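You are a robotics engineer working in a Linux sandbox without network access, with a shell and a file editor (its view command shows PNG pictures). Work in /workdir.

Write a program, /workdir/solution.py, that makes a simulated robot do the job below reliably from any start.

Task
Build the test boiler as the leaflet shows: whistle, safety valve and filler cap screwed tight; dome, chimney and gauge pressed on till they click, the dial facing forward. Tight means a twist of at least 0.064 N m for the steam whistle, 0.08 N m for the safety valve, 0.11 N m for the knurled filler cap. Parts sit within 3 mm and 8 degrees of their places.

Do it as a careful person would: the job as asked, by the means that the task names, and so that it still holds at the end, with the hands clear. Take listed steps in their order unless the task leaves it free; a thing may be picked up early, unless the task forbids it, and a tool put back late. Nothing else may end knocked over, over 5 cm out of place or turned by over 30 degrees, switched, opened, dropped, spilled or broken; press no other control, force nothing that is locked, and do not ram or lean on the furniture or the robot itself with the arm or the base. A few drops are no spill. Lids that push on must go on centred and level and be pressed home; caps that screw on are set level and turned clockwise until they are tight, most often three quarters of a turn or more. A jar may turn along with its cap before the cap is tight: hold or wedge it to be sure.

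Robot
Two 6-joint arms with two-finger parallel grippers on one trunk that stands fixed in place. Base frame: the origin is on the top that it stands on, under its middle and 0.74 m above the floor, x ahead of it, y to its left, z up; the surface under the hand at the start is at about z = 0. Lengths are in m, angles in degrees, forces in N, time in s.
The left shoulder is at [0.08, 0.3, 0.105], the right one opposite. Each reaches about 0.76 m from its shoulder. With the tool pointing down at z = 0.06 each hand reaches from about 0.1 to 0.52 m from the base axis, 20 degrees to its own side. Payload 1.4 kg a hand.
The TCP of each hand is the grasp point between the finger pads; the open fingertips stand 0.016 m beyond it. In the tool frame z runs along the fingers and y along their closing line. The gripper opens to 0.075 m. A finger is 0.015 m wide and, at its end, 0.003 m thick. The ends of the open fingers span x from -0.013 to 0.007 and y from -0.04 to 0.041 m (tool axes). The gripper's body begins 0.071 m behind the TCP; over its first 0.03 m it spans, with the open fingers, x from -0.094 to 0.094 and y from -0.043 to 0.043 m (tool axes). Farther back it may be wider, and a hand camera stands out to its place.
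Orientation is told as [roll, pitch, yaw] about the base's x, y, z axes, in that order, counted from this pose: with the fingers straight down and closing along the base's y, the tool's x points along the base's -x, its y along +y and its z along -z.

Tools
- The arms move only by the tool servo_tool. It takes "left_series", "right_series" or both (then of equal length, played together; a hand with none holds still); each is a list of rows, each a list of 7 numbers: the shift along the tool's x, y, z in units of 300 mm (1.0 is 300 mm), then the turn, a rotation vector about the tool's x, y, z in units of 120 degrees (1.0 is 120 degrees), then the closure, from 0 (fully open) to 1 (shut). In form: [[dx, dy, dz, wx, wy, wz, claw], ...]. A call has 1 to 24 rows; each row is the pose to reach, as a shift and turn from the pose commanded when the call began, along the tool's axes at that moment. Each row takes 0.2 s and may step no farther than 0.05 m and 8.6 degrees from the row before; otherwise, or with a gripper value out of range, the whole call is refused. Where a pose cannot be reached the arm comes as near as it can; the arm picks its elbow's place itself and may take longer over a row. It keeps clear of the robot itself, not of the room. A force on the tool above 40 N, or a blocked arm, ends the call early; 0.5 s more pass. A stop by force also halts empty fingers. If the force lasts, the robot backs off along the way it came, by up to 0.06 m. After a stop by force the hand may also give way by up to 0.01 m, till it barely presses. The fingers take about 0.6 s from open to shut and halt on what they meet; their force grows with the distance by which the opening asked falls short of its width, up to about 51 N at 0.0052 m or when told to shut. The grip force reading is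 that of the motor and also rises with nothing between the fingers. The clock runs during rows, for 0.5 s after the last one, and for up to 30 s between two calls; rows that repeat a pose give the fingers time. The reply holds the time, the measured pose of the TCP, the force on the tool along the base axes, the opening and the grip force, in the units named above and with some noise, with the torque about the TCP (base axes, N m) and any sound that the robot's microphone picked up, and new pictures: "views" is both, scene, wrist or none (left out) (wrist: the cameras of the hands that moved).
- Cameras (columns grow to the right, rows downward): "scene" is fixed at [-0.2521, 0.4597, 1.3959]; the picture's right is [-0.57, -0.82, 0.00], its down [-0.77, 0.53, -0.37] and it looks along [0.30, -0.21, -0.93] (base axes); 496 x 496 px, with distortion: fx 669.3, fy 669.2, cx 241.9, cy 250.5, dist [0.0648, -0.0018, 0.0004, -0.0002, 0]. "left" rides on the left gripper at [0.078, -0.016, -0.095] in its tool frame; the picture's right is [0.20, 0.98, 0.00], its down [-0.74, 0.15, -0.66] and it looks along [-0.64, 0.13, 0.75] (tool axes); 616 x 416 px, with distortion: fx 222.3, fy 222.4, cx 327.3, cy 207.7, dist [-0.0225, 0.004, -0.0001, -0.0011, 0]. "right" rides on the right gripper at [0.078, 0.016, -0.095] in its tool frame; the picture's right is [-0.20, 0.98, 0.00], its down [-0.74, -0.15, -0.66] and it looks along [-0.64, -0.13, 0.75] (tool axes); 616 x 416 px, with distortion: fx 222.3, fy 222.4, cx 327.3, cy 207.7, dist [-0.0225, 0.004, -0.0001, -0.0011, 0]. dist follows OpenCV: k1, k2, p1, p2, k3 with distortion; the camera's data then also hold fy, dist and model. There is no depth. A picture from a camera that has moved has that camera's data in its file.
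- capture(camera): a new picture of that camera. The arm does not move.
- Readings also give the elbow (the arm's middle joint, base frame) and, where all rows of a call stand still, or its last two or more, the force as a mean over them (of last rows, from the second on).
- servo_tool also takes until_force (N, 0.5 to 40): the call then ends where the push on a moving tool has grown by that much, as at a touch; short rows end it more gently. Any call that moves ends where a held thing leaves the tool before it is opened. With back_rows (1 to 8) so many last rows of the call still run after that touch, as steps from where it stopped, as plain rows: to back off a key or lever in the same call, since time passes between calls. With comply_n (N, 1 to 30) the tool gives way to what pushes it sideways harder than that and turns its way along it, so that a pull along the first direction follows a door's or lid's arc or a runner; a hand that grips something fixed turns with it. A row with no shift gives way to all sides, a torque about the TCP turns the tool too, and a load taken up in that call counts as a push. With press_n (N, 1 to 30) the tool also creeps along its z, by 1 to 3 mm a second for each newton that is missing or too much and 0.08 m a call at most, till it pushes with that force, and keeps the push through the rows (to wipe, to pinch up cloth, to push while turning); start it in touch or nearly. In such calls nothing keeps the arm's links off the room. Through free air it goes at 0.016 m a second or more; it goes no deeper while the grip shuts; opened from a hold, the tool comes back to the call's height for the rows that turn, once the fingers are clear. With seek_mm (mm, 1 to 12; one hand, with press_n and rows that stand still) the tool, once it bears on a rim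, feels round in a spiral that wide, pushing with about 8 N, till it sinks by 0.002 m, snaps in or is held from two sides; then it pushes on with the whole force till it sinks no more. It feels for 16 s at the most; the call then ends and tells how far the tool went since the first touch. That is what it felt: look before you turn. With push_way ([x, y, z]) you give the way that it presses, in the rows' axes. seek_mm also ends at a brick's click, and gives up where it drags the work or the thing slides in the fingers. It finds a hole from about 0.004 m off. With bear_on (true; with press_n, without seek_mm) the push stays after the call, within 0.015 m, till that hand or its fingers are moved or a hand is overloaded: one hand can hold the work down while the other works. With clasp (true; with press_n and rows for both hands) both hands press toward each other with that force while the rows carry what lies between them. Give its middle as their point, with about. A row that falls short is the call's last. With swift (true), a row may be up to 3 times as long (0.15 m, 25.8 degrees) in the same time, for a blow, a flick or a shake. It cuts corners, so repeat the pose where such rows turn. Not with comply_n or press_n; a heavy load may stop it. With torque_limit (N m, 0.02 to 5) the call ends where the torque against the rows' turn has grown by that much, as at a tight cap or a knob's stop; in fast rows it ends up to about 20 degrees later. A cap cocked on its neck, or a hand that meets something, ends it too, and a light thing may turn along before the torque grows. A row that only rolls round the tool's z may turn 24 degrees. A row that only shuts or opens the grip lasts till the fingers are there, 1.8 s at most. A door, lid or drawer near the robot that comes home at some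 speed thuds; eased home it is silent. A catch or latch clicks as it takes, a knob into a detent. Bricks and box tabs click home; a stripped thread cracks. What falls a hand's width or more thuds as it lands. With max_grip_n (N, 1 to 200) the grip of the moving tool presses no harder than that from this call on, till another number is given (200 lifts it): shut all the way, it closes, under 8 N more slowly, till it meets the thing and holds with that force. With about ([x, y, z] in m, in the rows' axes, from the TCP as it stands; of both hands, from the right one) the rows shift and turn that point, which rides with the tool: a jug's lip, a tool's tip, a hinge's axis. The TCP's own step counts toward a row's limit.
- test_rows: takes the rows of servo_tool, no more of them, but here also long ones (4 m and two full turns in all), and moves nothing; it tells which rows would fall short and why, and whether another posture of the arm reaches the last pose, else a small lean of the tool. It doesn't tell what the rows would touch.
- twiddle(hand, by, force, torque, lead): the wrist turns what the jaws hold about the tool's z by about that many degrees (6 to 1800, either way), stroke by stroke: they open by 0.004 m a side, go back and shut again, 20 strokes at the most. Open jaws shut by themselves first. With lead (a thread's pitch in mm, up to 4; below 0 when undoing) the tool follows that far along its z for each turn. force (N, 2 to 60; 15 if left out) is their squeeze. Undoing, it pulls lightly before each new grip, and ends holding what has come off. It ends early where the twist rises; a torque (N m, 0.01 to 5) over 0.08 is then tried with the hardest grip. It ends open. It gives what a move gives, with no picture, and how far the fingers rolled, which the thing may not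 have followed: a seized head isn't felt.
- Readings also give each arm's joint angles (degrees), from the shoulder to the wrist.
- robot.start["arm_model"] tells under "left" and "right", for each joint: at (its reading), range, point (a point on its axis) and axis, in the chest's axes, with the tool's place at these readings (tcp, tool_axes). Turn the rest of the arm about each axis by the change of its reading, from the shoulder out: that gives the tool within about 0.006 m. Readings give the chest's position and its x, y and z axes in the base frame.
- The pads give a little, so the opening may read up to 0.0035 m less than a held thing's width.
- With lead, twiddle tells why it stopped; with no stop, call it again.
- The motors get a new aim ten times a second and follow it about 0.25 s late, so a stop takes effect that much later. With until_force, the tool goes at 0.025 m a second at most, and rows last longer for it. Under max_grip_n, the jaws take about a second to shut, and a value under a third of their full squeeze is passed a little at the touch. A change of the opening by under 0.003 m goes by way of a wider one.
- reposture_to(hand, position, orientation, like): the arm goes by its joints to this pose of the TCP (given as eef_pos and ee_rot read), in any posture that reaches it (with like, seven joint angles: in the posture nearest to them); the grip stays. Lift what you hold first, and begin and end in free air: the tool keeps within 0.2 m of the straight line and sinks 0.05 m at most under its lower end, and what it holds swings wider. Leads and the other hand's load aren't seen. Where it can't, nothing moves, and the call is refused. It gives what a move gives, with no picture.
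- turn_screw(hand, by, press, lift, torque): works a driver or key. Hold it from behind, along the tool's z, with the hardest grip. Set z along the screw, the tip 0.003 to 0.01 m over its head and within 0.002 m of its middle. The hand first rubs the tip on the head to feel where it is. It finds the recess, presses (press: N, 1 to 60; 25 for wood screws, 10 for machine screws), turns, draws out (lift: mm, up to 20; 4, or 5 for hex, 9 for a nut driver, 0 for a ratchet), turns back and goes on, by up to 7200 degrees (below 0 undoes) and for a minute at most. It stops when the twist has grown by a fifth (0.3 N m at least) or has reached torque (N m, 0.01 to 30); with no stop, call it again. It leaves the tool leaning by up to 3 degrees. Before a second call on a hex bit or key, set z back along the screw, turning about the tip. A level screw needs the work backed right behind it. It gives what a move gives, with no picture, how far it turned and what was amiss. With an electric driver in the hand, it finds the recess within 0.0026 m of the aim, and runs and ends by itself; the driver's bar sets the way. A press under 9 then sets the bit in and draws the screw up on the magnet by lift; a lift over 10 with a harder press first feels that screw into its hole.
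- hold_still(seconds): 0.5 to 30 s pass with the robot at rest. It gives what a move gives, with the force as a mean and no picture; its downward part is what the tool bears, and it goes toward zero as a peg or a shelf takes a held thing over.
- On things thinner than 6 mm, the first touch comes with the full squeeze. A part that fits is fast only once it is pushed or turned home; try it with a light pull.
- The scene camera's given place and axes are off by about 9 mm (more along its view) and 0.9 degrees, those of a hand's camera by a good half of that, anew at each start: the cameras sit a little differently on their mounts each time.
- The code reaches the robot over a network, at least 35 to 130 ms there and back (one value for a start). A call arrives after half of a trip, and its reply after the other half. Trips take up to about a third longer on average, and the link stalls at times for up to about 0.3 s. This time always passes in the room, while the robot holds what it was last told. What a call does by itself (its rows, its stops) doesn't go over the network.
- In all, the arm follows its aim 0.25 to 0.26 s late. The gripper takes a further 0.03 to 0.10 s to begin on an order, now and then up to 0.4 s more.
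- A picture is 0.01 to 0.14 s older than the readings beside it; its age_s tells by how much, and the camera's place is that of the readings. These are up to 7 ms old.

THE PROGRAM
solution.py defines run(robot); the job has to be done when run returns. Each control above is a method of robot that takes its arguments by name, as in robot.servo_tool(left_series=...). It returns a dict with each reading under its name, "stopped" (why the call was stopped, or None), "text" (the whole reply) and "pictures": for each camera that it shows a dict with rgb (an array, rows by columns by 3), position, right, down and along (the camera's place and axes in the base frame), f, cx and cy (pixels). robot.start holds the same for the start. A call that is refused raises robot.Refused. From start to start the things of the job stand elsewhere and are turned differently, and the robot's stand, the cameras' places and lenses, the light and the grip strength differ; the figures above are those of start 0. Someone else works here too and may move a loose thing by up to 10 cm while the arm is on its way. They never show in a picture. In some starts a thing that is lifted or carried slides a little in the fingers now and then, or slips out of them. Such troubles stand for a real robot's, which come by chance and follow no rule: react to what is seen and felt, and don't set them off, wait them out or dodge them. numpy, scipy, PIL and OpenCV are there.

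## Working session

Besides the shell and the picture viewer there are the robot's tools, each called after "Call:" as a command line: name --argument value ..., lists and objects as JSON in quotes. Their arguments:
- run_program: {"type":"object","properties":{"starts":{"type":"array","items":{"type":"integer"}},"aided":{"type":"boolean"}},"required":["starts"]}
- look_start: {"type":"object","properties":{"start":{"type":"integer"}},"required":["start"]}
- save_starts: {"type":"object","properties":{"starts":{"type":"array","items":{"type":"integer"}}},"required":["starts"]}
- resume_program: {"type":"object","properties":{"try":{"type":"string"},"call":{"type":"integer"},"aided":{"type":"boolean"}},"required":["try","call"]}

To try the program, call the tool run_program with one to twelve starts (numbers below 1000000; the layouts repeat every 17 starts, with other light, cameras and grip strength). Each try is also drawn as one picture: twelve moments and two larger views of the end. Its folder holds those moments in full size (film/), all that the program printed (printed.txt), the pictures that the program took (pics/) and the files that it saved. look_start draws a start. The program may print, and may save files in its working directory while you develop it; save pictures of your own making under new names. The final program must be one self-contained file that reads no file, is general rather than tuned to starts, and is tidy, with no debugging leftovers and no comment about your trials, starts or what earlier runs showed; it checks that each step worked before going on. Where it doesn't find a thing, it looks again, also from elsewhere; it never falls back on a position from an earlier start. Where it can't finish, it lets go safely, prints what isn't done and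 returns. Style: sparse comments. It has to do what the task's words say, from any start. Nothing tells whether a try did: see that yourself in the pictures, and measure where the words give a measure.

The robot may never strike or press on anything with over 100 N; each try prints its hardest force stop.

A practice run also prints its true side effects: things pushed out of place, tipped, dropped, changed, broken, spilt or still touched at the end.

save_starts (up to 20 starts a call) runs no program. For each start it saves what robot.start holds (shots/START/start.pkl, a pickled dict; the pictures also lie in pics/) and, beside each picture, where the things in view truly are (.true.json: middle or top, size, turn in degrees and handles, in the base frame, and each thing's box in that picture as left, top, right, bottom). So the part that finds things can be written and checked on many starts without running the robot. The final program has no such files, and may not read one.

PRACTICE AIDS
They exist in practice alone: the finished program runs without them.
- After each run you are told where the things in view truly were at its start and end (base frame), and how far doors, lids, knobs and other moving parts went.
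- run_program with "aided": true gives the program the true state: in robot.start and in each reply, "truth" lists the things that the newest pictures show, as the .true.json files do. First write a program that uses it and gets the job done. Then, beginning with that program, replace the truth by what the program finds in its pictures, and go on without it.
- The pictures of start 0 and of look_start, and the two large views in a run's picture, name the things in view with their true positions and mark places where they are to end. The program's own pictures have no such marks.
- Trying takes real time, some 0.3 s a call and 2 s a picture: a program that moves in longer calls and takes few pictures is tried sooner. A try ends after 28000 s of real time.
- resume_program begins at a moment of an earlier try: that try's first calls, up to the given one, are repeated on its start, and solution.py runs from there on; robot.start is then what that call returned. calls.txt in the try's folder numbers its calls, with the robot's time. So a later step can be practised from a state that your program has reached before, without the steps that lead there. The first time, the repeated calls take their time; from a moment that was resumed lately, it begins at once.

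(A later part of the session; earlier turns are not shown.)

```bash
cd /workdir; cat build.sh; cat src/a_shapes.py src/b_vision.py
```

```text
#!/bin/bash
# usage: build.sh [dev tail files...]; without arguments: the final program (no #DBG lines)
cd /workdir
if [ $# -eq 0 ]; then cat src/[a-z]_*.py | grep -v '#DBG' > solution.py; else cat src/[a-z]_*.py "$@" > solution.py; fi
python3 -m py_compile solution.py; rm -rf __pycache__
"""Builds the test boiler: burner, barrel, three screwed and three pressed fittings.

Known shapes are fitted to the edges in the hand cameras' pictures. One Kalman filter holds the places of all
things together with the errors of the arms, and the joints' friction is fed forward for fine moves.
"""
import heapq

import cv2
import numpy as np
from scipy.spatial.transform import Rotation

MM = 1e-3
DEG = np.pi / 180
EYE = np.eye(4)
DOWN = np.diag([-1., 1., -1., 1.])


class Trouble(Exception):
    pass


class Stopped(Trouble):
    pass


# ---------------------------------------------------------------- poses

def pose(R, p=(0, 0, 0)):
    T = np.eye(4)
    T[:3, :3], T[:3, 3] = R, p
    return T


def twist(v):
    return pose(cv2.Rodrigues(np.array(v[3:], float))[0], v[:3])


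def untwist(T):
    return np.r_[T[:3, 3], Rotation.from_matrix(T[:3, :3]).as_rotvec()]


def shift(x=0., y=0., z=0.):
    return pose(np.eye(3), (x, y, z))


def turn(x=0., y=0., z=0.):
    return twist([0, 0, 0, x, y, z])


def inv(T):
    return pose(T[:3, :3].T, -T[:3, :3].T @ T[:3, 3])


def apply(T, X):
    return np.asarray(X) @ T[:3, :3].T + T[:3, 3]


def between(A, B):
    return untwist(inv(A) @ B)


def adjoint(T):
    R = T[:3, :3]
    return np.block([[R, np.cross(T[:3, 3], R.T).T], [np.zeros((3, 3)), R]])


def heading(T):
    return np.arctan2(-T[0, 1], T[1, 1])


def wrap(angle, period=2 * np.pi):
    return (angle + period / 2) % period - period / 2


def norm(v):
    return np.linalg.norm(v, axis=-1)


def unit(v):
    return v / np.maximum(norm(v), 1e-12)[..., None]


def spread(shifts, turns):
    """Six standard deviations from millimetres and degrees."""
    return np.r_[np.broadcast_to(shifts, 3) * MM, np.broadcast_to(turns, 3) * DEG]


# ---------------------------------------------------------------- shapes, in millimetres

def box(stuff, xs, ys, zs):
    ring = np.array([[xs[i], ys[j]] for i, j in ((0, 0), (1, 0), (1, 1), (0, 1))], float)
    return (stuff, *(np.c_[ring, [z] * 4] for z in zs))


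def cone(stuff, radii, ends, at=(0, 0), axis=2, sides=24):
    a = np.arange(sides) * 2 * np.pi / sides
    ring = np.c_[np.cos(a), np.sin(a)] * (1 + 3.3 / sides ** 2 if sides > 6 else 1)
    rings = (np.c_[ring * r + at, [h] * sides] for r, h in zip(np.broadcast_to(radii, 2), ends))
    return (stuff, *(np.roll(r, axis + 1, 1) for r in rings))


def nut(flats, height):
    return cone('brass', flats / np.sqrt(3), (0, height), sides=6)


class Shape:
    """A union of convex prisms, with points sampled along their edges."""

    def __init__(self, solids, counts=None):
        parts, self.counts = [], []
        for k, (_, a, b) in enumerate(solids):
            n, a, b = len(a), a * MM, b * MM
            a1, b1, i = np.roll(a, -1, 0), np.roll(b, -1, 0), np.arange(n)
            normals = unit(np.vstack([np.cross(b1 - a, b - a1), np.cross(a, a1).sum(0), np.cross(b, b1).sum(0)]))
            on = np.vstack([(a + a1 + b + b1) / 4, a.mean(0), b.mean(0)])
            normals *= np.sign(((on - on[-2:].mean(0)) * normals).sum(1))[:, None]
            start, run = np.vstack([a, b, a]), np.vstack([a1 - a, b1 - b, b - a])
            count = counts[k] if counts else np.maximum(1, np.round(norm(run) / MM)).astype(int)
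            self.counts.append(count)
            e = np.repeat(np.arange(3 * n), count)
            step = run[e] / count[e, None]
            place = np.arange(len(e)) - (np.cumsum(count) - count)[e] + .5
            faces = np.c_[np.r_[i, i, i], np.r_[[n] * n, [n + 1] * n, (i - 1) % n]]
            parts.append((normals, (normals * on).sum(1), start[e] + step * place[:, None], step, normals[faces[e]]))
        self.normals, self.offsets, self.points, self.steps, self.flanks = map(np.concatenate, zip(*parts))
        sizes = [len(p[0]) for p in parts]
        self.first = np.cumsum(sizes) - sizes
        self.stuff = np.repeat([STUFFS.index(s[0]) for s in solids], sizes)
        self.sharp = (self.flanks[:, 0] * self.flanks[:, 1]).sum(1) < .85
        self.bounds = np.array([self.points.min(0) - MM, self.points.max(0) + MM])

    def cast(self, eye, rays):
        """Depth and face at which each ray enters the shape; depth 9 for a miss."""
        depth, face = np.full(len(rays), 9.), np.zeros(len(rays), int)
        slabs = (self.bounds - eye)[:, None] / (rays + 1e-12)
        near = slabs.min(0).max(1) < slabs.max(0).min(1)
        if near.any():
            slope = (rays[near] @ self.normals.T + 1e-12).astype(np.float32)
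            t = (self.offsets - self.normals @ eye).astype(np.float32) / slope
            entries = np.where(slope < 0, t, np.float32(-9))
            enter = np.maximum.reduceat(entries, self.first, 1)
            leave = np.minimum.reduceat(np.where(slope > 0, t, np.float32(9)), self.first, 1)
            enter[(enter > leave) | (enter < 0)] = 9
            depth[near] = least = enter.min(1)
            face[near] = (entries == least[:, None]).argmax(1)
        return depth, face

    def distance(self, points):
        """Lower bound of the distance of each point from the shape."""
        return np.maximum.reduceat(points @ self.normals.T - self.offsets, self.first, 1).min(1)


# Brightness, redness and yellowness of each material.
LOOKS = dict(black=(.75, 0, 0), wood=(1.15, .45, .1), table=(1.65, .17, .22), tray=(1.75, .02, .05),
             copper=(1.3, .55, .3), brass=(1.45, .2, .55), steel=(1.5, .02, .03), red=(1.2, 1., .05),
             white=(1.9, .02, .04), finger=(.9, .03, .03))
STUFFS = list(LOOKS)
COLOURS = np.array(list(LOOKS.values()))

WORKS_X, POST_AT, PLATE_Z, CRADLE_Z = -10.4, (119., -30.2), 12., 36.
BUSH_Z, STUD_Z, COLLAR_Z = 67.6, 76., 52.
# Place along the barrel, radius of the stud and radius of its bush.
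STUDS = dict(chimney=(-87.1, 8., 13.7), whistle=(-44.5, 2.5, 9.3), dome=(0., 10.6, 14.8), valve=(44.5, 3.05, 9.3),
             cap=(87.1, 4.1, 9.3))


def coarse(stuff, a, b):
    """The same solid with eight sides at most, grown to hold it."""
    if len(a) < 16:
        return stuff, a, b
    return (stuff, *(ring.mean(0) + 1.07 * (ring[::len(ring) // 8] - ring.mean(0)) for ring in (a, b)))


def skin(solids, pitch):
    """Points spread over the sides of the solids, in metres."""
    points = []
    for _, a, b in solids:
        for t in np.linspace(0, 1, int(norm(b - a).max() / pitch) + 2):
            ring = a + t * (b - a)
            for p, q in zip(ring, np.roll(ring, -1, 0)):
                points += list(np.linspace(p, q, int(norm(q - p) / pitch) + 1, endpoint=False))
    return np.array(points) * MM


def firebox_solids():
    solids = [box('wood', (-135, 135), (-52, 52), (0, PLATE_Z))]
    for s in (-1, 1):
        for xs, ys, zs in (((53, 89.6), (-26, 26), (PLATE_Z, CRADLE_Z)), ((86.6, 89.6), (-26, 26), (CRADLE_Z, 42.8)),
                           ((53, 89.6), (23, 26), (CRADLE_Z, 42.8)), ((53, 89.6), (-26, -23), (CRADLE_Z, 42.8)),
                           ((-53, 53), (16, 26), (PLATE_Z, 16.6)), ((28, 31), (-16, 16), (PLATE_Z, 16.6))):
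            solids.append(box('black', WORKS_X + s * np.array(xs), s * np.array(ys), zs))
    return solids + [cone('brass', 9, (PLATE_Z, 15.5), POST_AT), cone('copper', 3.2, (15.5, 47), POST_AT, sides=16),
                     cone('brass', 8, (47, COLLAR_Z), POST_AT), cone('brass', 3.55, (COLLAR_Z, 58.7), POST_AT),
                     cone('brass', (3.55, 2.3), (58.7, 60), POST_AT)]


def barrel_solids():
    shell = [('copper', 27.8, (-64, 103)), ('copper', (27.8, 25.3), (103, 105)), ('black', 28.1, (-104.6, -68))]
    shell += [('brass', 28.2, (x - 2, x + 2)) for x in (-65.9, -22.3, 22.3, 65.9)]
    solids = [cone(*ring, at=(0, 37.2), axis=0, sides=40) for ring in shell]
    solids.append(box('black', (-85.7, 85.7), (-21, 21), (0, 17)))
    for name, (x, stud, bush) in STUDS.items():
        solids += [cone('black' if name == 'chimney' else 'brass', bush, (57, BUSH_Z), (x, 0)),
                   cone('copper' if stud > 6 else 'brass', stud, (BUSH_Z, STUD_Z), (x, 0))]
    return solids


def finger_solids(gap):
    sections = ((16, 5.4, -5.7, 0, 3), (-10.9, 6.2, -28.5, .6, 7), (-53.9, 6.3, -67.3, 3.5, 24.5))
    solids = []
    for s in (-1, 1):
        rings = [box('', (back, front), (s * (gap / 2 + inner), s * (gap / 2 + outer)), (z,))[1]
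                 for z, front, back, inner, outer in sections]
        solids += [('finger', a, b) for a, b in zip(rings, rings[1:])]
    return solids


SOLIDS = dict(
    leaflet=[('white', *(np.array([[x, -96, 0], [x, 96, 0], [x, 38, 265]], float) for x in (-210, 210)))],
    firebox=firebox_solids(),
    barrel=barrel_solids(),
    burner=[box('brass', (-27, 27), (-15, 15), (0, 15.3)), box('white', (-25.5, 25.5), (-13.3, 13.3), (15.3, 16)),
            *(cone('black', .7, (16, 16.02), (5 * i, 5 * j - 7.5), sides=8) for i in range(-4, 5) for j in range(4))],
    whistle=[nut(14, 10.5), cone('brass', 3, (10.5, 14), sides=12), cone('steel', 5.9, (14, 35.7)),
             cone('steel', (5.9, 3), (35.7, 39))],
    valve=[nut(15.4, 11), cone('brass', 7, (11, 16.3)), cone('black', 4.5, (16.3, 29.4), sides=12),
           cone('red', 7, (29.4, 31.8))],
    cap=[nut(17.8, 10), cone('brass', 10.75, (10, 19.2))],
    dome=[cone('brass', 14.85, (0, 16.7)), cone('brass', (14.85, 13.6), (16.7, 21.2)), cone('brass', (13.6, 7), (21.2, 28))],
    chimney=[cone('black', 13.95, (0, .6)), cone('black', (13.95, 10.85), (.6, 2.8)), cone('black', 10.85, (2.8, 63.3)),
             cone('copper', (10.95, 14), (63.3, 71.8)), cone('black', 8, (71.8, 71.82))],
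    gauge=[nut(16, 10.7), cone('brass', 3, (10.7, 15), sides=12), cone('brass', 15.4, (-6.2, 5.6), (29.1, 0), axis=1),
           cone('white', 14.8, (-6.4, -6.2), (29.1, 0), axis=1)])
SHAPES = {name: Shape(solids) for name, solids in SOLIDS.items()}
HULLS = {name: Shape([coarse(*s) for s in solids if norm(s[2] - s[1]).max() > .5]) for name, solids in SOLIDS.items()}


# ---------------------------------------------------------------- pictures

class Picture:
    def __init__(self, shot):
        self.rgb = shot['rgb']
        self.size = np.array(self.rgb.shape[1::-1])
        self.focal = np.array([shot['f'], shot.get('fy', shot['f'])])
        self.centre = np.array([shot['cx'], shot['cy']])
        self.lens = np.array(shot.get('dist', np.zeros(5)), float)
        axes = np.array([shot['right'], shot['down'], shot['along']]).T
        self.given = pose(Rotation.from_matrix(axes).as_matrix(), shot['position'])
        r, g, b = np.moveaxis(self.rgb.astype(np.float32) / 255, 2, 0)
        self.look = np.dstack([2 * np.sqrt(.3 * r + .59 * g + .11 * b + .02),
                               2 * (r - g) / (r + g + .15), 1.2 * (g - b) / (g + b + .15)])
        self.hidden = np.zeros(self.rgb.shape[:2], bool)
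        self.slopes = {}

    def project(self, X):
        x, y = np.moveaxis(np.clip(X[..., :2] / np.maximum(X[..., 2:], 1e-3), -2.5, 2.5), -1, 0)
        k1, k2, p1, p2, k3 = self.lens
        r2 = x * x + y * y
        g = 1 + r2 * (k1 + r2 * (k2 + r2 * k3))
        return np.stack([x * g + 2 * p1 * x * y + p2 * (r2 + 2 * x * x),
                         y * g + 2 * p2 * x * y + p1 * (r2 + 2 * y * y)], -1) * self.focal + self.centre

    def rays(self, pixels):
        u = cv2.undistortPoints((np.reshape(pixels, (-1, 1, 2)) - self.centre) / self.focal, np.eye(3), self.lens)
        return unit(np.c_[u[:, 0], np.ones(len(u))])

    def shows(self, pixels):
        u = np.clip(pixels.round().astype(int), 0, self.size - 1)
        return ((u > 2) & (u < self.size - 3)).all(-1) & ~self.hidden[u[..., 1], u[..., 0]]

    def sample(self, pixels):
        return cv2.remap(self.look, pixels.astype(np.float32), None, cv2.INTER_LINEAR, borderMode=cv2.BORDER_REPLICATE)

    def gradients(self, blur):
        """Blurred unit gradients of the three channels, and their direction regardless of sign."""
        if blur not in self.slopes:
            smooth = cv2.GaussianBlur(self.look, (0, 0), .8)
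            gx, gy = (cv2.Sobel(smooth, cv2.CV_32F, dx, 1 - dx) / 8 for dx in (1, 0))
            size = np.sqrt((gx ** 2 + gy ** 2).sum(2, keepdims=True) + .04 ** 2)
            gx, gy = gx / size, gy / size
            g = np.dstack([gx, gy, (gx ** 2 - gy ** 2).sum(2), 2 * (gx * gy).sum(2)])
            g[self.hidden] = 0
            g = cv2.GaussianBlur(g, (0, 0), blur) * np.float32(np.hypot(1, blur / 1.5))
            g[[0, -1]] = g[:, [0, -1]] = 0
            self.slopes[blur] = g
        return self.slopes[blur]


class Outline:
    """The edges that a shape at T (in the camera's frame) shows, with other shapes around it."""

    def __init__(self, picture, shape, T, others=(), ground='table'):
        self.picture, self.T = picture, T
        facing = ((inv(T)[:3, 3] - shape.points)[:, None] * shape.flanks).sum(2) > 0
        i = np.flatnonzero((facing[:, 0] ^ facing[:, 1]) | (facing[:, 0] & shape.sharp))
        X = apply(T, shape.points[i])
        pixels = picture.project(X)
        along = picture.project(apply(T, shape.points[i] + shape.steps[i])) - pixels
        keep = (X[:, 2] > .015) & picture.shows(pixels) & (i * .618034 % 1 < norm(along) / 1.5)
        i, X, pixels, across = i[keep], X[keep], pixels[keep], unit(along[keep, ::-1] * [1, -1])
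        n = len(i)
        depth, stuff, normal = np.full(3 * n, 9.), np.full(3 * n, STUFFS.index(ground)), np.zeros((3 * n, 3))
        if n:
            rays = np.vstack([unit(X), picture.rays(pixels - .6 * across), picture.rays(pixels + .6 * across)])
            for other, at in [(shape, T), *others]:
                d, face = other.cast(inv(at)[:3, 3], rays @ at[:3, :3])
                near = d < depth
                depth[near], stuff[near] = d[near], other.stuff[face[near]]
                normal[near] = other.normals[face[near]] @ at[:3, :3].T
        depth, stuff, normal = depth.reshape(3, n), stuff.reshape(3, n), normal.reshape(3, n, 3)
        keep = (stuff[1] != stuff[2]) | ((normal[1] * normal[2]).sum(1) < .85) | (abs(depth[1] - depth[2]) > .008)
        keep &= depth[0] > norm(X) - .4 * MM
        self.index, self.pixels, self.across = i[keep], pixels[keep], across[keep]
        self.points = shape.points[self.index]
        change = COLOURS[stuff[2, keep]] - COLOURS[stuff[1, keep]]
        self.change, self.contrast = unit(change), np.clip(norm(change) / .5, .2, 1)

    def __len__(self):
        return len(self.index)

    def flow(self):
        """Pixel motion of each edge point for the six motions of the shape."""
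        moved = [self.picture.project(apply(self.T @ twist(e * 1e-5), self.points)) for e in np.eye(6)]
        return (np.stack(moved, 2) - self.pixels[..., None]) / 1e-5

    def peaks(self, reach):
        """Offsets and weights of the picture's strongest edges across each edge point."""
        s = np.arange(-reach - .5, reach + .51, .5)
        line = self.pixels[:, None] + s[:, None] * self.across[:, None]
        aside = self.across[:, None, ::-1] * [.8, -.8]
        look = sum(self.picture.sample(line + k * aside) for k in (-1, 0, 1)) / 3
        slope = look[:, 2:] - look[:, :-2]
        size = norm(slope)
        agrees = np.clip(.35 + (slope * self.change[:, None]).sum(2) / (size + 1e-6), .03, 1)
        agrees = np.where(self.change.any(1)[:, None], agrees, .7)
        a, b, c = size[:, :-2], size[:, 1:-1], size[:, 2:]
        weight = ((b >= a) & (b > c)) * agrees[:, 1:-1] * b ** 2 / (b ** 2 + .09 ** 2)
        offset = s[2:-2] + .5 * np.clip((a - c) / (2 * (a - 2 * b + c) - 1e-9), -.5, .5)
        best = np.argsort(-weight, 1)[:, :6]
        return np.take_along_axis(offset, best, 1), np.take_along_axis(weight, best, 1)

    def rate(self, pixels, pick, blur):
        """How well the picked edge points match the picture when moved to each row of pixels."""
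        n, d = self.across[pick], self.change[pick]
        wanted = np.c_[.6 * d * n[:, :1], .6 * d * n[:, 1:], .4 * (n[:, 0] ** 2 - n[:, 1] ** 2), .8 * n[:, 0] * n[:, 1]]
        u = np.clip(pixels + .5, 0, self.picture.size - 1).astype(int)
        found = self.picture.gradients(blur)[u[..., 1], u[..., 0]]
        return found.reshape(len(u), -1) @ wanted.astype(np.float32).ravel() / len(pick)

    def some(self, count):
        return np.unique(np.linspace(0, len(self) - 1, count).astype(int))


def pull(offsets, weights, moved, width):
    near = weights * np.exp(-.5 * ((offsets - moved[:, None]) / width) ** 2)
    total = near.sum(1)
    return (near * offsets).sum(1) / (total + 1e-9), np.minimum(total, 1)


class Fit:
    """Moves a shape from `start` onto the picture's edges, under a prior around `expected`."""

    def __init__(self, draw, start, expected, cov, widths):
        self.T, self.score, self.count, self.merit, self.surprise = start, 0., 0, -9., 0.
        prior = np.linalg.inv(cov)
        for width in widths:
            edges = draw(self.T)
            if len(edges) < 12:
                self.score = 0.
                return
            offsets, weights = edges.peaks(int(2 * width + 2))
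            J = np.einsum('nij,ni->nj', edges.flow(), edges.across)
            away, x = between(expected, self.T), np.zeros(6)
            for k in range(6):
                target, hit = pull(offsets, weights, J @ x, width * (1 - .06 * k))
                trust = hit / (hit + .15) * .15 / min(width, 1.5) ** 2
                self.info = J.T @ (J * trust[:, None])
                x = np.linalg.solve(self.info + prior, J.T @ (trust * target) - prior @ away)
            self.T, self.score, self.count = self.T @ twist(x), np.average(hit, weights=edges.contrast), len(edges)
        self.surprise = np.sqrt((away + x) @ prior @ (away + x))
        self.merit = self.score - .004 * self.surprise ** 2


def track(draw, expected, cov):
    """Searches the likely poses along the directions that show most, then refines the best of them."""
    edges = draw(expected)
    if len(edges) < 12:
        return Fit(draw, expected, expected, cov, [1])
    pick, root = edges.some(120), np.linalg.cholesky(cov)
    flow = edges.flow()[pick] @ root
    power, ways = np.linalg.eigh(np.einsum('nij,nik->jk', flow, flow) / len(pick))
    reach = 3 * np.sqrt(np.maximum(power, 0))
    if reach[-1] < 2.5:
        return Fit(draw, expected, expected, cov, (1.2, .8))
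    pitch = 1.5
    while np.prod(2 * np.round(reach / pitch) + 1) > 20000:
        pitch *= 1.2
    axes = [np.linspace(-3, 3, 2 * n + 1) if n else [0.] for n in np.round(reach / pitch).astype(int)]
    z = np.stack(np.meshgrid(*axes, indexing='ij'), -1).reshape(-1, 6) @ ways.T
    z = z[norm(z) < 4.2]
    blur, moves = max(1., round(pitch * .6)), flow.reshape(-1, 6).T
    rates = np.concatenate([edges.rate(edges.pixels[pick] + (part @ moves).reshape(len(part), -1, 2), pick, blur)
                            for part in np.array_split(z, len(z) // 2000 + 1)]) - .003 * norm(z) ** 2
    widths = [w for w in (5, 3.2, 2) if w < 1.2 * pitch] + [1.4, 1., .8]
    fits, top = [], rates.max()
    while len(fits) < 3 and rates.max() >= top - .2 * abs(top):
        best = z[rates.argmax()]
        fits.append(Fit(draw, expected @ twist(root @ best), expected, cov, widths))
        rates[norm((z - best) @ ways * reach / 3) < 2 * pitch] = -9
    return max(fits, key=lambda fit: fit.merit)
```

```bash
cd /workdir; cat src/c_world.py src/d_arm.py
```

```text
# ---------------------------------------------------------------- what is known

def doubts(doubt, frame=EYE):
    """Covariance of a thing's pose from deviations along the axes of a frame that rides on it."""
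    G = adjoint(frame) * doubt
    return G @ G.T


class Swell:
    """How much too large a thing's model is, which makes the thing seem farther off."""

    def __init__(self, world):
        self.value, self.slot = 0., world.enter(self, [.007])

    def nudge(self, error):
        self.value += error[0]


class Thing:
    """A rigid thing whose pose is held relative to a parent: an arm, another thing, or the room."""

    def __init__(self, world, name, T, doubt, parent=None, ground='table'):
        self.world, self.name, self.shape, self.hull = world, name, SHAPES.get(name), HULLS.get(name)
        self.local, self.parent, self.ground = T, parent, ground
        self.slot, self.swell = world.enter(self, doubt), Swell(world)
        self.jolt, self.steady = None, False

    @property
    def pose(self):
        return self.parent.pose @ self.local if self.parent else self.local

    def jacobian(self):
        A = adjoint(inv(self.local)) @ self.parent.jacobian() if self.parent else np.zeros((6, len(self.world.cov)))
        A[:, self.slot] += np.eye(6)
        return A

    def nudge(self, error):
        self.local = self.local @ twist(error)

    def spin(self, yaw):
        """Turns the thing's own frame about its z, with its doubts."""
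        F = np.eye(len(self.world.cov))
        F[self.slot, self.slot] = adjoint(turn(z=-yaw))
        self.local, self.world.cov = self.local @ turn(z=yaw), F @ self.world.cov @ F.T

    def loosen(self, doubt, frame=EYE):
        self.world.cov[self.slot, self.slot] += doubts(doubt, frame)

    def loosen_depth(self, camera):
        """Doubts how far the thing is from the camera, but not how it looks there."""
        g = np.zeros(len(self.world.cov))
        g[self.slot][:3] = self.shape.bounds.mean(0) - (inv(self.pose) @ camera.pose)[:3, 3]
        g[self.swell.slot] = -1
        self.world.cov += np.outer(g, g) * .03 ** 2

    def forget(self, T, doubt, parent=None):
        self.local, self.parent = T, parent
        self.world.cov[self.slot] = self.world.cov[:, self.slot] = 0
        self.loosen(doubt)

    def attach(self, parent):
        self.local, A = self.world.relation(parent, self)
        F = np.eye(len(self.world.cov))
        F[self.slot] = A
        self.world.cov, self.parent = F @ self.world.cov @ F.T, parent


class World:
    def __init__(self):
        self.cov, self.members, self.things = np.zeros((0, 0)), [], {}

    def enter(self, member, doubt):
        n = len(self.cov)
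        self.cov = np.pad(self.cov, (0, len(doubt)))
        self.cov[n:, n:] = np.diag(np.square(doubt))
        self.members.append(member)
        return slice(n, len(self.cov))

    @staticmethod
    def relation(frame, thing):
        """Pose of a thing in another's frame (None: the room), and how it depends on the filter's errors."""
        if frame is None:
            return thing.pose, thing.jacobian()
        T = inv(frame.pose) @ thing.pose
        return T, thing.jacobian() - adjoint(inv(T)) @ frame.jacobian()

    def sighting(self, camera, thing):
        """Like relation, for the pose at which the thing's model would look as the thing does."""
        T, A = self.relation(camera, thing)
        ray = thing.shape.bounds.mean(0) - inv(T)[:3, 3]
        A[:3, thing.swell.slot] += ray[:, None]
        return T @ shift(*ray * thing.swell.value), A

    def nudge(self, error):
        for member in self.members:
            member.nudge(error[member.slot])

    def measure(self, A, residual, noise):
        gain = self.cov @ A.T @ np.linalg.inv(A @ self.cov @ A.T + np.diag(np.square(noise)))
        self.nudge(gain @ residual)
        self.shrink(gain @ A @ self.cov)

    def shrink(self, amount):
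        self.cov = self.cov - (amount + amount.T) / 2

    def assume(self, frame, thing, T, noise, point=EYE):
        """Takes in that a point of the thing lies at T in the frame; infinite noise leaves that freedom alone."""
        now, A = self.relation(frame, thing)
        known = np.isfinite(noise)
        self.measure((adjoint(inv(point)) @ A)[known], between(now @ point, T)[known], noise[known])

    def match(self, picture, camera, thing, extras, jolt=None):
        """Fits a thing in a picture; with a jolt, as if it had that much more doubt."""
        T, A = self.sighting(camera, thing)
        view = inv(camera.pose)
        others = [(t.shape, view @ t.pose) for t in self.things.values() if t is not thing] + list(extras)
        middle = shift(*thing.shape.bounds.mean(0))
        ray = unit(inv(T @ middle)[:3, 3]) * .5 * MM * (1 + .04 / norm(np.ptp(thing.shape.bounds, axis=0)))
        floor = adjoint(middle) @ np.c_[np.diag(spread(.12, .08)), np.r_[ray, 0, 0, 0]]
        cov = A @ self.cov @ A.T + floor @ floor.T + (0 if jolt is None else jolt)
        fit = track(lambda at: Outline(picture, thing.shape, at, others, thing.ground), T, cov)
        fit.cov, fit.jolt, fit.good = cov, jolt, fit.score > (.17 if jolt is None else .25) and fit.surprise < 6
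        return fit

    def accept(self, camera, thing, fit):
        if fit.jolt is not None:
            self.cov[thing.slot, thing.slot] += fit.jolt
        T, A = self.sighting(camera, thing)
        link = self.cov @ A.T
        gain = link @ np.linalg.inv(fit.cov)
        goal = T @ twist(A @ gain @ between(T, fit.T))
        self.nudge(gain @ between(T, fit.T))
        self.nudge(gain @ between(self.sighting(camera, thing)[0], goal))
        self.shrink(link @ fit.info @ np.linalg.inv(np.eye(6) + fit.cov @ fit.info) @ link.T)

    def spot(self, picture, camera, thing, extras=()):
        """Takes in where a picture shows a thing: near its known place, or else after the jolt that it may have had."""
        fit = self.match(picture, camera, thing, extras)
        fit.jolted = False
        if thing.jolt is not None:
            wide = self.match(picture, camera, thing, extras, thing.jolt)
            fit.gain = wide.merit - fit.merit  #DBG
            if wide.good and (wide.merit > fit.merit + .07):
                wide.gain = fit.gain  #DBG
                fit, wide.jolted = wide, True
        if fit.good and (fit.jolted or not thing.steady):
            self.accept(camera, thing, fit)
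        return fit


# ---------------------------------------------------------------- arms

FULL_GAP = 75 * MM
DRAG = np.array([.55, .9, 1.1, 1.1, 1., .95]) * DEG
STIFFNESS = np.array([80, 80, 80, 10, 10, 10])
BACKLASH, SPARE = .2 * DEG, 4 * DEG
FOLDED = np.array([0, -15, 65, 85, 90, 0]) * DEG
# Doubts on: joint offsets, sag, backlash, two terms of eccentricity, the base, the tool and a local remainder.
ARM_DOUBT = np.r_[[.03] * 6, [.08] * 6, [.003] * 6, [.008] * 12, spread(9, .5), spread(5, 1), spread(.7, .18)]
LOCAL = slice(42, 48)


class Chain:
    def __init__(self, start, name):
        model, chest = start['arm_model'][name], np.array(start['chest position'])
        self.real = norm(np.array(model['axis'])) > .5
        self.zero, self.limits = (np.array(model[key])[self.real] * DEG for key in ('at', 'range'))
        self.points = np.array(model['point'])[self.real] + chest
        self.axes = unit(np.array(model['axis'])[self.real])
        self.tool = pose(Rotation.from_matrix(np.array(model['tool_axes']).T).as_matrix(), model['tcp'] + chest)

    def links(self, q):
        T, frames = EYE, []
        for point, axis, angle in zip(self.points, self.axes, q - self.zero):
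            R = cv2.Rodrigues(axis * angle)[0]
            T = T @ pose(R, point - R @ point)
            frames.append(T)
        return np.array(frames)

    def rods(self, q):
        """Foot, upper arm, forearm and hand, each as two ends and a radius."""
        frames, foot = self.links(q), self.points[0] * [1, 1, 0]
        joints = [apply(frames[k], self.points[k + 1]) for k in range(3)] + [(frames[-1] @ self.tool)[:3, 3]]
        return [(foot + [0, -.073, .042], foot + [0, .073, .042], .045), *zip(joints, joints[1:], (.05, .05, .08))]

    def forward(self, q):
        """The tool's pose and its Jacobian along the tool's own axes."""
        frames = self.links(q)
        T = frames[-1] @ self.tool
        axes = np.einsum('nij,nj->ni', frames[:, :3, :3], self.axes)
        levers = T[:3, 3] - np.einsum('nij,nj->ni', frames[:, :3, :3], self.points) - frames[:, :3, 3]
        return T, np.c_[np.cross(axes, levers) @ T[:3, :3], axes @ T[:3, :3]].T

    def inverse(self, goal, q, margin=0.):
        """Joint angles near q that reach the goal, or None."""
        low, high = (self.limits + [margin, -margin]).T
        scale, last = np.array([1, 1, 1, .2, .2, .2]), np.inf
        for _ in range(40):
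            T, J = self.forward(q)
            error, J = between(T, goal) * scale, J * scale[:, None]
            if norm(error) < 1e-5 and (low <= q).all() and (q <= high).all():
                return q
            if abs(norm(error) - last) < 1e-3 * norm(error):
                break
            last = norm(error)
            step = np.linalg.solve(J.T @ J + 1e-5 * np.eye(6), J.T @ error)
            q = np.clip(q + step * min(1, .4 / (abs(step).max() + 1e-12)), low, high)
        return None


class Arm:
    """One arm with its hand and camera. `pose` is where the tool truly is, as far as the filter knows."""

    def __init__(self, robot, world, name):
        self.robot, self.world, self.name = robot, world, name
        self.chain, self.outward = Chain(robot.start, name), 1 if name == 'left' else -1
        self.errors = np.zeros(len(ARM_DOUBT))
        self.slot = world.enter(self, ARM_DOUBT)
        self.q = np.array(robot.start[name + '_joint angles'])[self.chain.real] * DEG
        self.slack, self.way, self.drag = np.zeros(6), np.zeros(6), DRAG.copy()
        self.drag_cov = np.tile(np.diag([.1, .2]) ** 2 * DEG ** 2, (6, 1, 1))
        self.load, self.held, self.push, self.astray, self.heard = None, 0., np.zeros(3), False, ''
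        self.read(robot.start)
        self.aim, self.opening = self.q.copy(), self.gap
        self.picture = Picture(robot.start['pictures'][name])
        self.camera = Thing(world, 'camera', inv(self.chain.forward(self.q)[0]) @ self.picture.given, spread(5, .35), self)
        raised = (self.stance(0, reach, height, lean * DEG)
                  for reach in (.15, .2, .27, .36) for height, lean in ((.1, 0), (.15, 0), (.19, 15), (.24, 30)))
        self.cruising = [q for q in map(self.posture, raised) if q is not None]

    def read(self, reply):
        R = Rotation.from_euler('xyz', reply[self.name + '_ee_rot'], degrees=True).as_matrix()
        rough = np.array(reply[self.name + '_joint angles'])[self.chain.real] * DEG
        T, J = self.chain.forward(rough)
        weight = 1 / spread(.04, .04)
        miss = between(T, pose(R, reply[self.name + '_eef_pos']) @ DOWN)
        rows = np.vstack([J * weight[:, None], np.eye(6) / (.15 * DEG)])
        q = rough + np.linalg.lstsq(rows, np.r_[miss * weight, np.zeros(6)], rcond=None)[0]
        self.drift(norm(q - self.q))
        self.reply, self.q, self.gap = reply, q, reply[self.name + '_finger_gap']
        self.force, self.moment = (np.array(reply[self.name + key]) for key in ('_wrist_force', '_moment'))
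        self.heard += ''.join(line for line in reply.get('text', '').splitlines() if line.startswith('heard'))

    def drift(self, travel):
        """The local remainder of the arm's error fades as the joints move."""
        keep = np.exp(-travel / (50 * DEG))
        i = np.arange(self.slot.start, self.slot.stop)[LOCAL]
        self.errors[LOCAL] *= keep
        self.world.cov[i] *= keep
        self.world.cov[:, i] *= keep
        self.world.cov[i, i] += (1 - keep ** 2) * ARM_DOUBT[LOCAL] ** 2

    def nudge(self, error):
        self.errors += error

    def causes(self, q, slack):
        T, J = self.chain.forward(q)
        up = T[2, :3]
        return np.array([np.ones(6), up @ J[:3] + np.cross([-.044, 0, -.15], up) @ J[3:], slack, np.sin(q), np.cos(q)])

    def bent(self, q, slack):
        T, J = self.chain.forward(q + (self.errors[:30].reshape(5, 6) * self.causes(q, slack)).sum(0))
        return twist(self.errors[30:36]) @ T @ twist(self.errors[36:42] + self.errors[LOCAL]), J

    @property
    def pose(self):
        return self.bent(self.q, self.slack)[0]

    def jacobian(self):
        T, J = self.bent(self.q, self.slack)
        A = np.zeros((6, len(self.world.cov)))
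        A[:, self.slot] = np.hstack([*(J * c for c in self.causes(self.q, self.slack)), adjoint(inv(T)), np.eye(6), np.eye(6)])
        return A

    def solve(self, goal, q, slack=None, margin=1.5 * DEG):
        """Joint readings near q at which the tool truly is at the goal, or None."""
        for leeway in (-10 * DEG, -10 * DEG, margin):
            flaw = inv(self.bent(q, self.slack if slack is None else slack)[0]) @ self.chain.forward(q)[0]
            q = self.chain.inverse(goal @ flaw, q, leeway)
            if q is None:
                break
        return q

    def posture(self, goal, spare=SPARE):
        """Joint readings for a goal anywhere, with some travel to spare, or None."""
        away = goal[:3, 3] + [-.044, 0, -.15] @ goal[:3, :3].T - self.chain.points[0]
        bearing = np.arctan2(away[1], away[0])
        side = np.sign(self.chain.axes[0, 2])
        q = np.array([side * bearing, 10 * DEG, 110 * DEG, 60 * DEG, 90 * DEG, side * wrap(bearing - heading(goal))])
        return self.solve(goal, q, np.zeros(6), spare) if abs(q[5]) < 135 * DEG and norm(away) < .62 else None

    def need(self, goal, near=None):
        q = self.solve(goal, self.q if near is None else near, np.zeros(6))
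        if q is None:
            raise Trouble(f'the {self.name} arm cannot reach its goal')
        return q

    def line(self, goals, pace=1.):
        """Joint path along straight lines through the goals; it may cut corners that are out of reach."""
        here, path = self.pose, [self.q]
        for goal in goals:
            step = between(here, goal)
            count = int(max(norm(step[:3]) / .03, norm(step[3:]) / (6 * DEG)) / pace) + 1
            for k in range(1, count + 1):
                q = self.solve(here @ twist(step * k / count), path[-1])
                path += [] if q is None else [q]
            here = goal
        if q is None:
            raise Trouble(f'the {self.name} arm cannot reach its goal')
        return path[1:]

    def series(self, aims):
        origin, claw = self.chain.forward(self.aim)[0], float(np.clip(1 - self.opening / FULL_GAP, 0, 1))
        rows = [np.zeros(6)]
        for aim in aims:
            row = between(origin, self.chain.forward(aim)[0])
            if norm(row[3:] - rows[-1][3:]) > np.pi:
                row[3:] -= 2 * np.pi * unit(row[3:])
            rows.append(row)
        return {self.name + '_series': [[*map(float, row / spread(300, 120)), claw] for row in rows[1:]]}

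    def allows(self, path):
        """Asks the robot whether it would follow the path without meeting itself."""
        pick = np.unique(np.linspace(0, len(path) - 1, 24).round().astype(int))
        return 'fall short:' not in self.robot.test_rows(**self.series([path[i] for i in pick]))['text']

    def send(self, aims, **options):
        """Plays joint aims as rows, cut into allowed steps and calls."""
        rows, waiting = [self.aim], [np.clip(aim, *(self.chain.limits + [.3 * DEG, -.3 * DEG]).T) for aim in aims]
        while waiting:
            step = between(self.chain.forward(rows[-1])[0], self.chain.forward(waiting[0])[0])
            if norm(step[:3]) < .048 and norm(step[3:]) < 8.3 * DEG:
                rows.append(waiting.pop(0))
            else:
                waiting.insert(0, (rows[-1] + waiting[0]) / 2)
        while len(rows) > 1:
            turned = np.cumsum(abs(np.diff(rows[:25], axis=0)).sum(1))
            count = 24 if np.ptp(rows[:25], axis=0).sum() < 2 else max(1, int((turned < 2).sum()))
            self.read(self.robot.servo_tool(**self.series(rows[1:count + 1]), **options))
            rows = rows[min(count, len(rows) - 1):]
            self.aim = rows[0]
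            if self.reply['stopped'] or 'as far as the arm can' in self.reply['text']:
                self.lose_aim()
                dbg(self, 'STOP', extra(self.reply))  #DBG
                raise Stopped(f'the {self.name} arm was stopped')
            if self.load and self.gap < self.held - 5 * MM:
                raise Stopped(f'the {self.load.name} has slipped')

    def lose_aim(self):
        self.aim, self.astray = self.q.copy(), True
        self.drag_cov[:, 0, :] = self.drag_cov[:, :, 0] = 0
        self.drag_cov[:, 0, 0] = (3 * self.drag) ** 2

    def strain(self, q):
        """How far the joints must be led to give the force `push` at the load."""
        if not self.push.any():
            return np.zeros(6)
        T, J = self.bent(q, self.slack)
        force, point = self.push @ T[:3, :3], apply(self.load.local, self.load.shape.bounds.mean(0))
        return (force @ J[:3] + np.cross(point, force) @ J[3:]) / STIFFNESS

    def drive(self, path, rest=2, free=True):
        """Follows a joint path, leading each joint by its friction; free moves also teach that friction."""
        q, slack, aims = self.q, self.slack, []
        lead, way = .6 * np.clip(self.aim - self.strain(q) - q, -self.drag, self.drag), np.zeros(6)
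        for target in path:
            moving = abs(target - q) > .02 * DEG
            way = np.where(moving, np.sign(target - q), way)
            lead = np.where(moving, way * self.drag, lead)
            slack = np.clip(slack + (target - q) * moving / BACKLASH, -1, 1)
            q = np.where(moving, target, q)
            aims.append(q + lead + self.strain(q))
        before = self.q
        self.send(aims + aims[-1:] * rest)
        self.slack = np.clip(self.slack + (self.q - before) / BACKLASH, -1, 1) if len(path) == 1 else slack
        if free:
            self.learn(way, way != 0, norm(self.q - before), .25 * DEG)

    def learn(self, way, moved, travel, noise):
        """Updates each joint's friction, and the aim that the motors are taken to hold."""
        self.aim, lag = self.aim.copy(), self.aim - self.strain(self.q) - self.q
        for j, cov in enumerate(self.drag_cov):
            cov += np.eye(2) * (.025 * DEG + .002 * travel) ** 2
            if moved[j]:
                h = np.array([1, -way[j]])
                gain = cov @ h / (h @ cov @ h + noise ** 2)
                offset, more = gain * (way[j] * self.drag[j] - lag[j])
                self.aim[j] += offset
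                self.drag[j] = np.clip(self.drag[j] + more, .5 * DRAG[j], 2 * DRAG[j])
                cov -= np.outer(gain, h @ cov)

    def dither(self, q):
        """Rocks the joints about q with a fading swing, which leaves them there in spite of their friction."""
        J = self.chain.forward(q)[1]
        sways = [np.array([1, a, b, c, d, 1]) * self.drag for a in (1, -1) for b in (1, -1) for c in (1, -1) for d in (1, -1)]
        sway = min(sways, key=lambda s: norm(J[:3] @ s))
        swings = np.repeat(np.linspace(1.7, .3, 11) * (-1) ** np.arange(11), 2)
        middle = q + self.strain(q)
        self.send([middle + swing * sway for swing in swings] + [middle])
        self.slack, self.astray = np.zeros(6), False
        self.learn(np.zeros(6), np.ones(6), 0, .07 * DEG)

    def follow(self, path, free=True):
        last = path[-2] if len(path) > 1 else self.q
        if abs(path[-1] - last).max() > 1.5 * DEG:
            path = [*path[:-1], last + .8 * (path[-1] - last), path[-1]]
        self.drive(path, free=free)

    def move(self, *goals, pace=1., free=True):
        self.follow(self.line(goals, pace), free)

    def miss(self, goal):
        error = between(self.pose, goal)
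        return max(norm(error[:3]), norm(error[3:]) * .06)

    def settle(self, goal, within):
        if self.miss(goal) > 3 * MM:
            self.move(goal)
        if self.miss(goal) > within:
            self.dither(self.need(goal))

    def grip(self, opening, force=200):
        self.opening = opening
        self.send([self.aim] * 3, max_grip_n=force)

    def fingers(self):
        return Shape(finger_solids(self.gap / MM))

    def calibrate(self):
        """Finds the camera's place on the hand from the fingers in its picture."""
        self.picture.hidden[305:] = True
        fingers = Thing(self.world, 'fingers', EYE, spread(.1, .05), self)
        fingers.shape = self.fingers()
        return self.world.spot(self.picture, self.camera, fingers)

    def look(self, *things):
        """Takes a picture and fits these things in it, the largest first."""
        self.picture = Picture(self.robot.capture(camera=self.name)['pictures'][self.name])
        self.picture.hidden[305:] = True
        self.extras = [(self.fingers(), inv(self.camera.local))]
        return [self.spot(thing) for thing in things]

    def spot(self, thing):
        return self.world.spot(self.picture, self.camera, thing, self.extras)

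    def orient(self, thing):
        """Finds which way a fitting's hexagon faces in the last picture."""
        start, yaws, scores = thing.local, np.arange(6) * 10 * DEG, []
        for yaw in yaws:
            thing.local = start @ turn(z=yaw)
            scores.append(self.world.match(self.picture, self.camera, thing, self.extras).score)
        thing.local = start
        thing.spin(np.angle(np.exp(6j * yaws) @ scores) / 6)
        dbg(self, 'orient', np.array(scores), vec(between(start, thing.local))[5])  #DBG

    def stance(self, bearing, reach, height, lean=0., roll=0.):
        """A tool pose over the table, told from the arm's foot; with lean the fingers point outward."""
        place = shift(*self.chain.points[0, :2]) @ turn(z=bearing) @ shift(reach, 0, height)
        return place @ turn(y=-lean) @ turn(z=roll) @ DOWN
```

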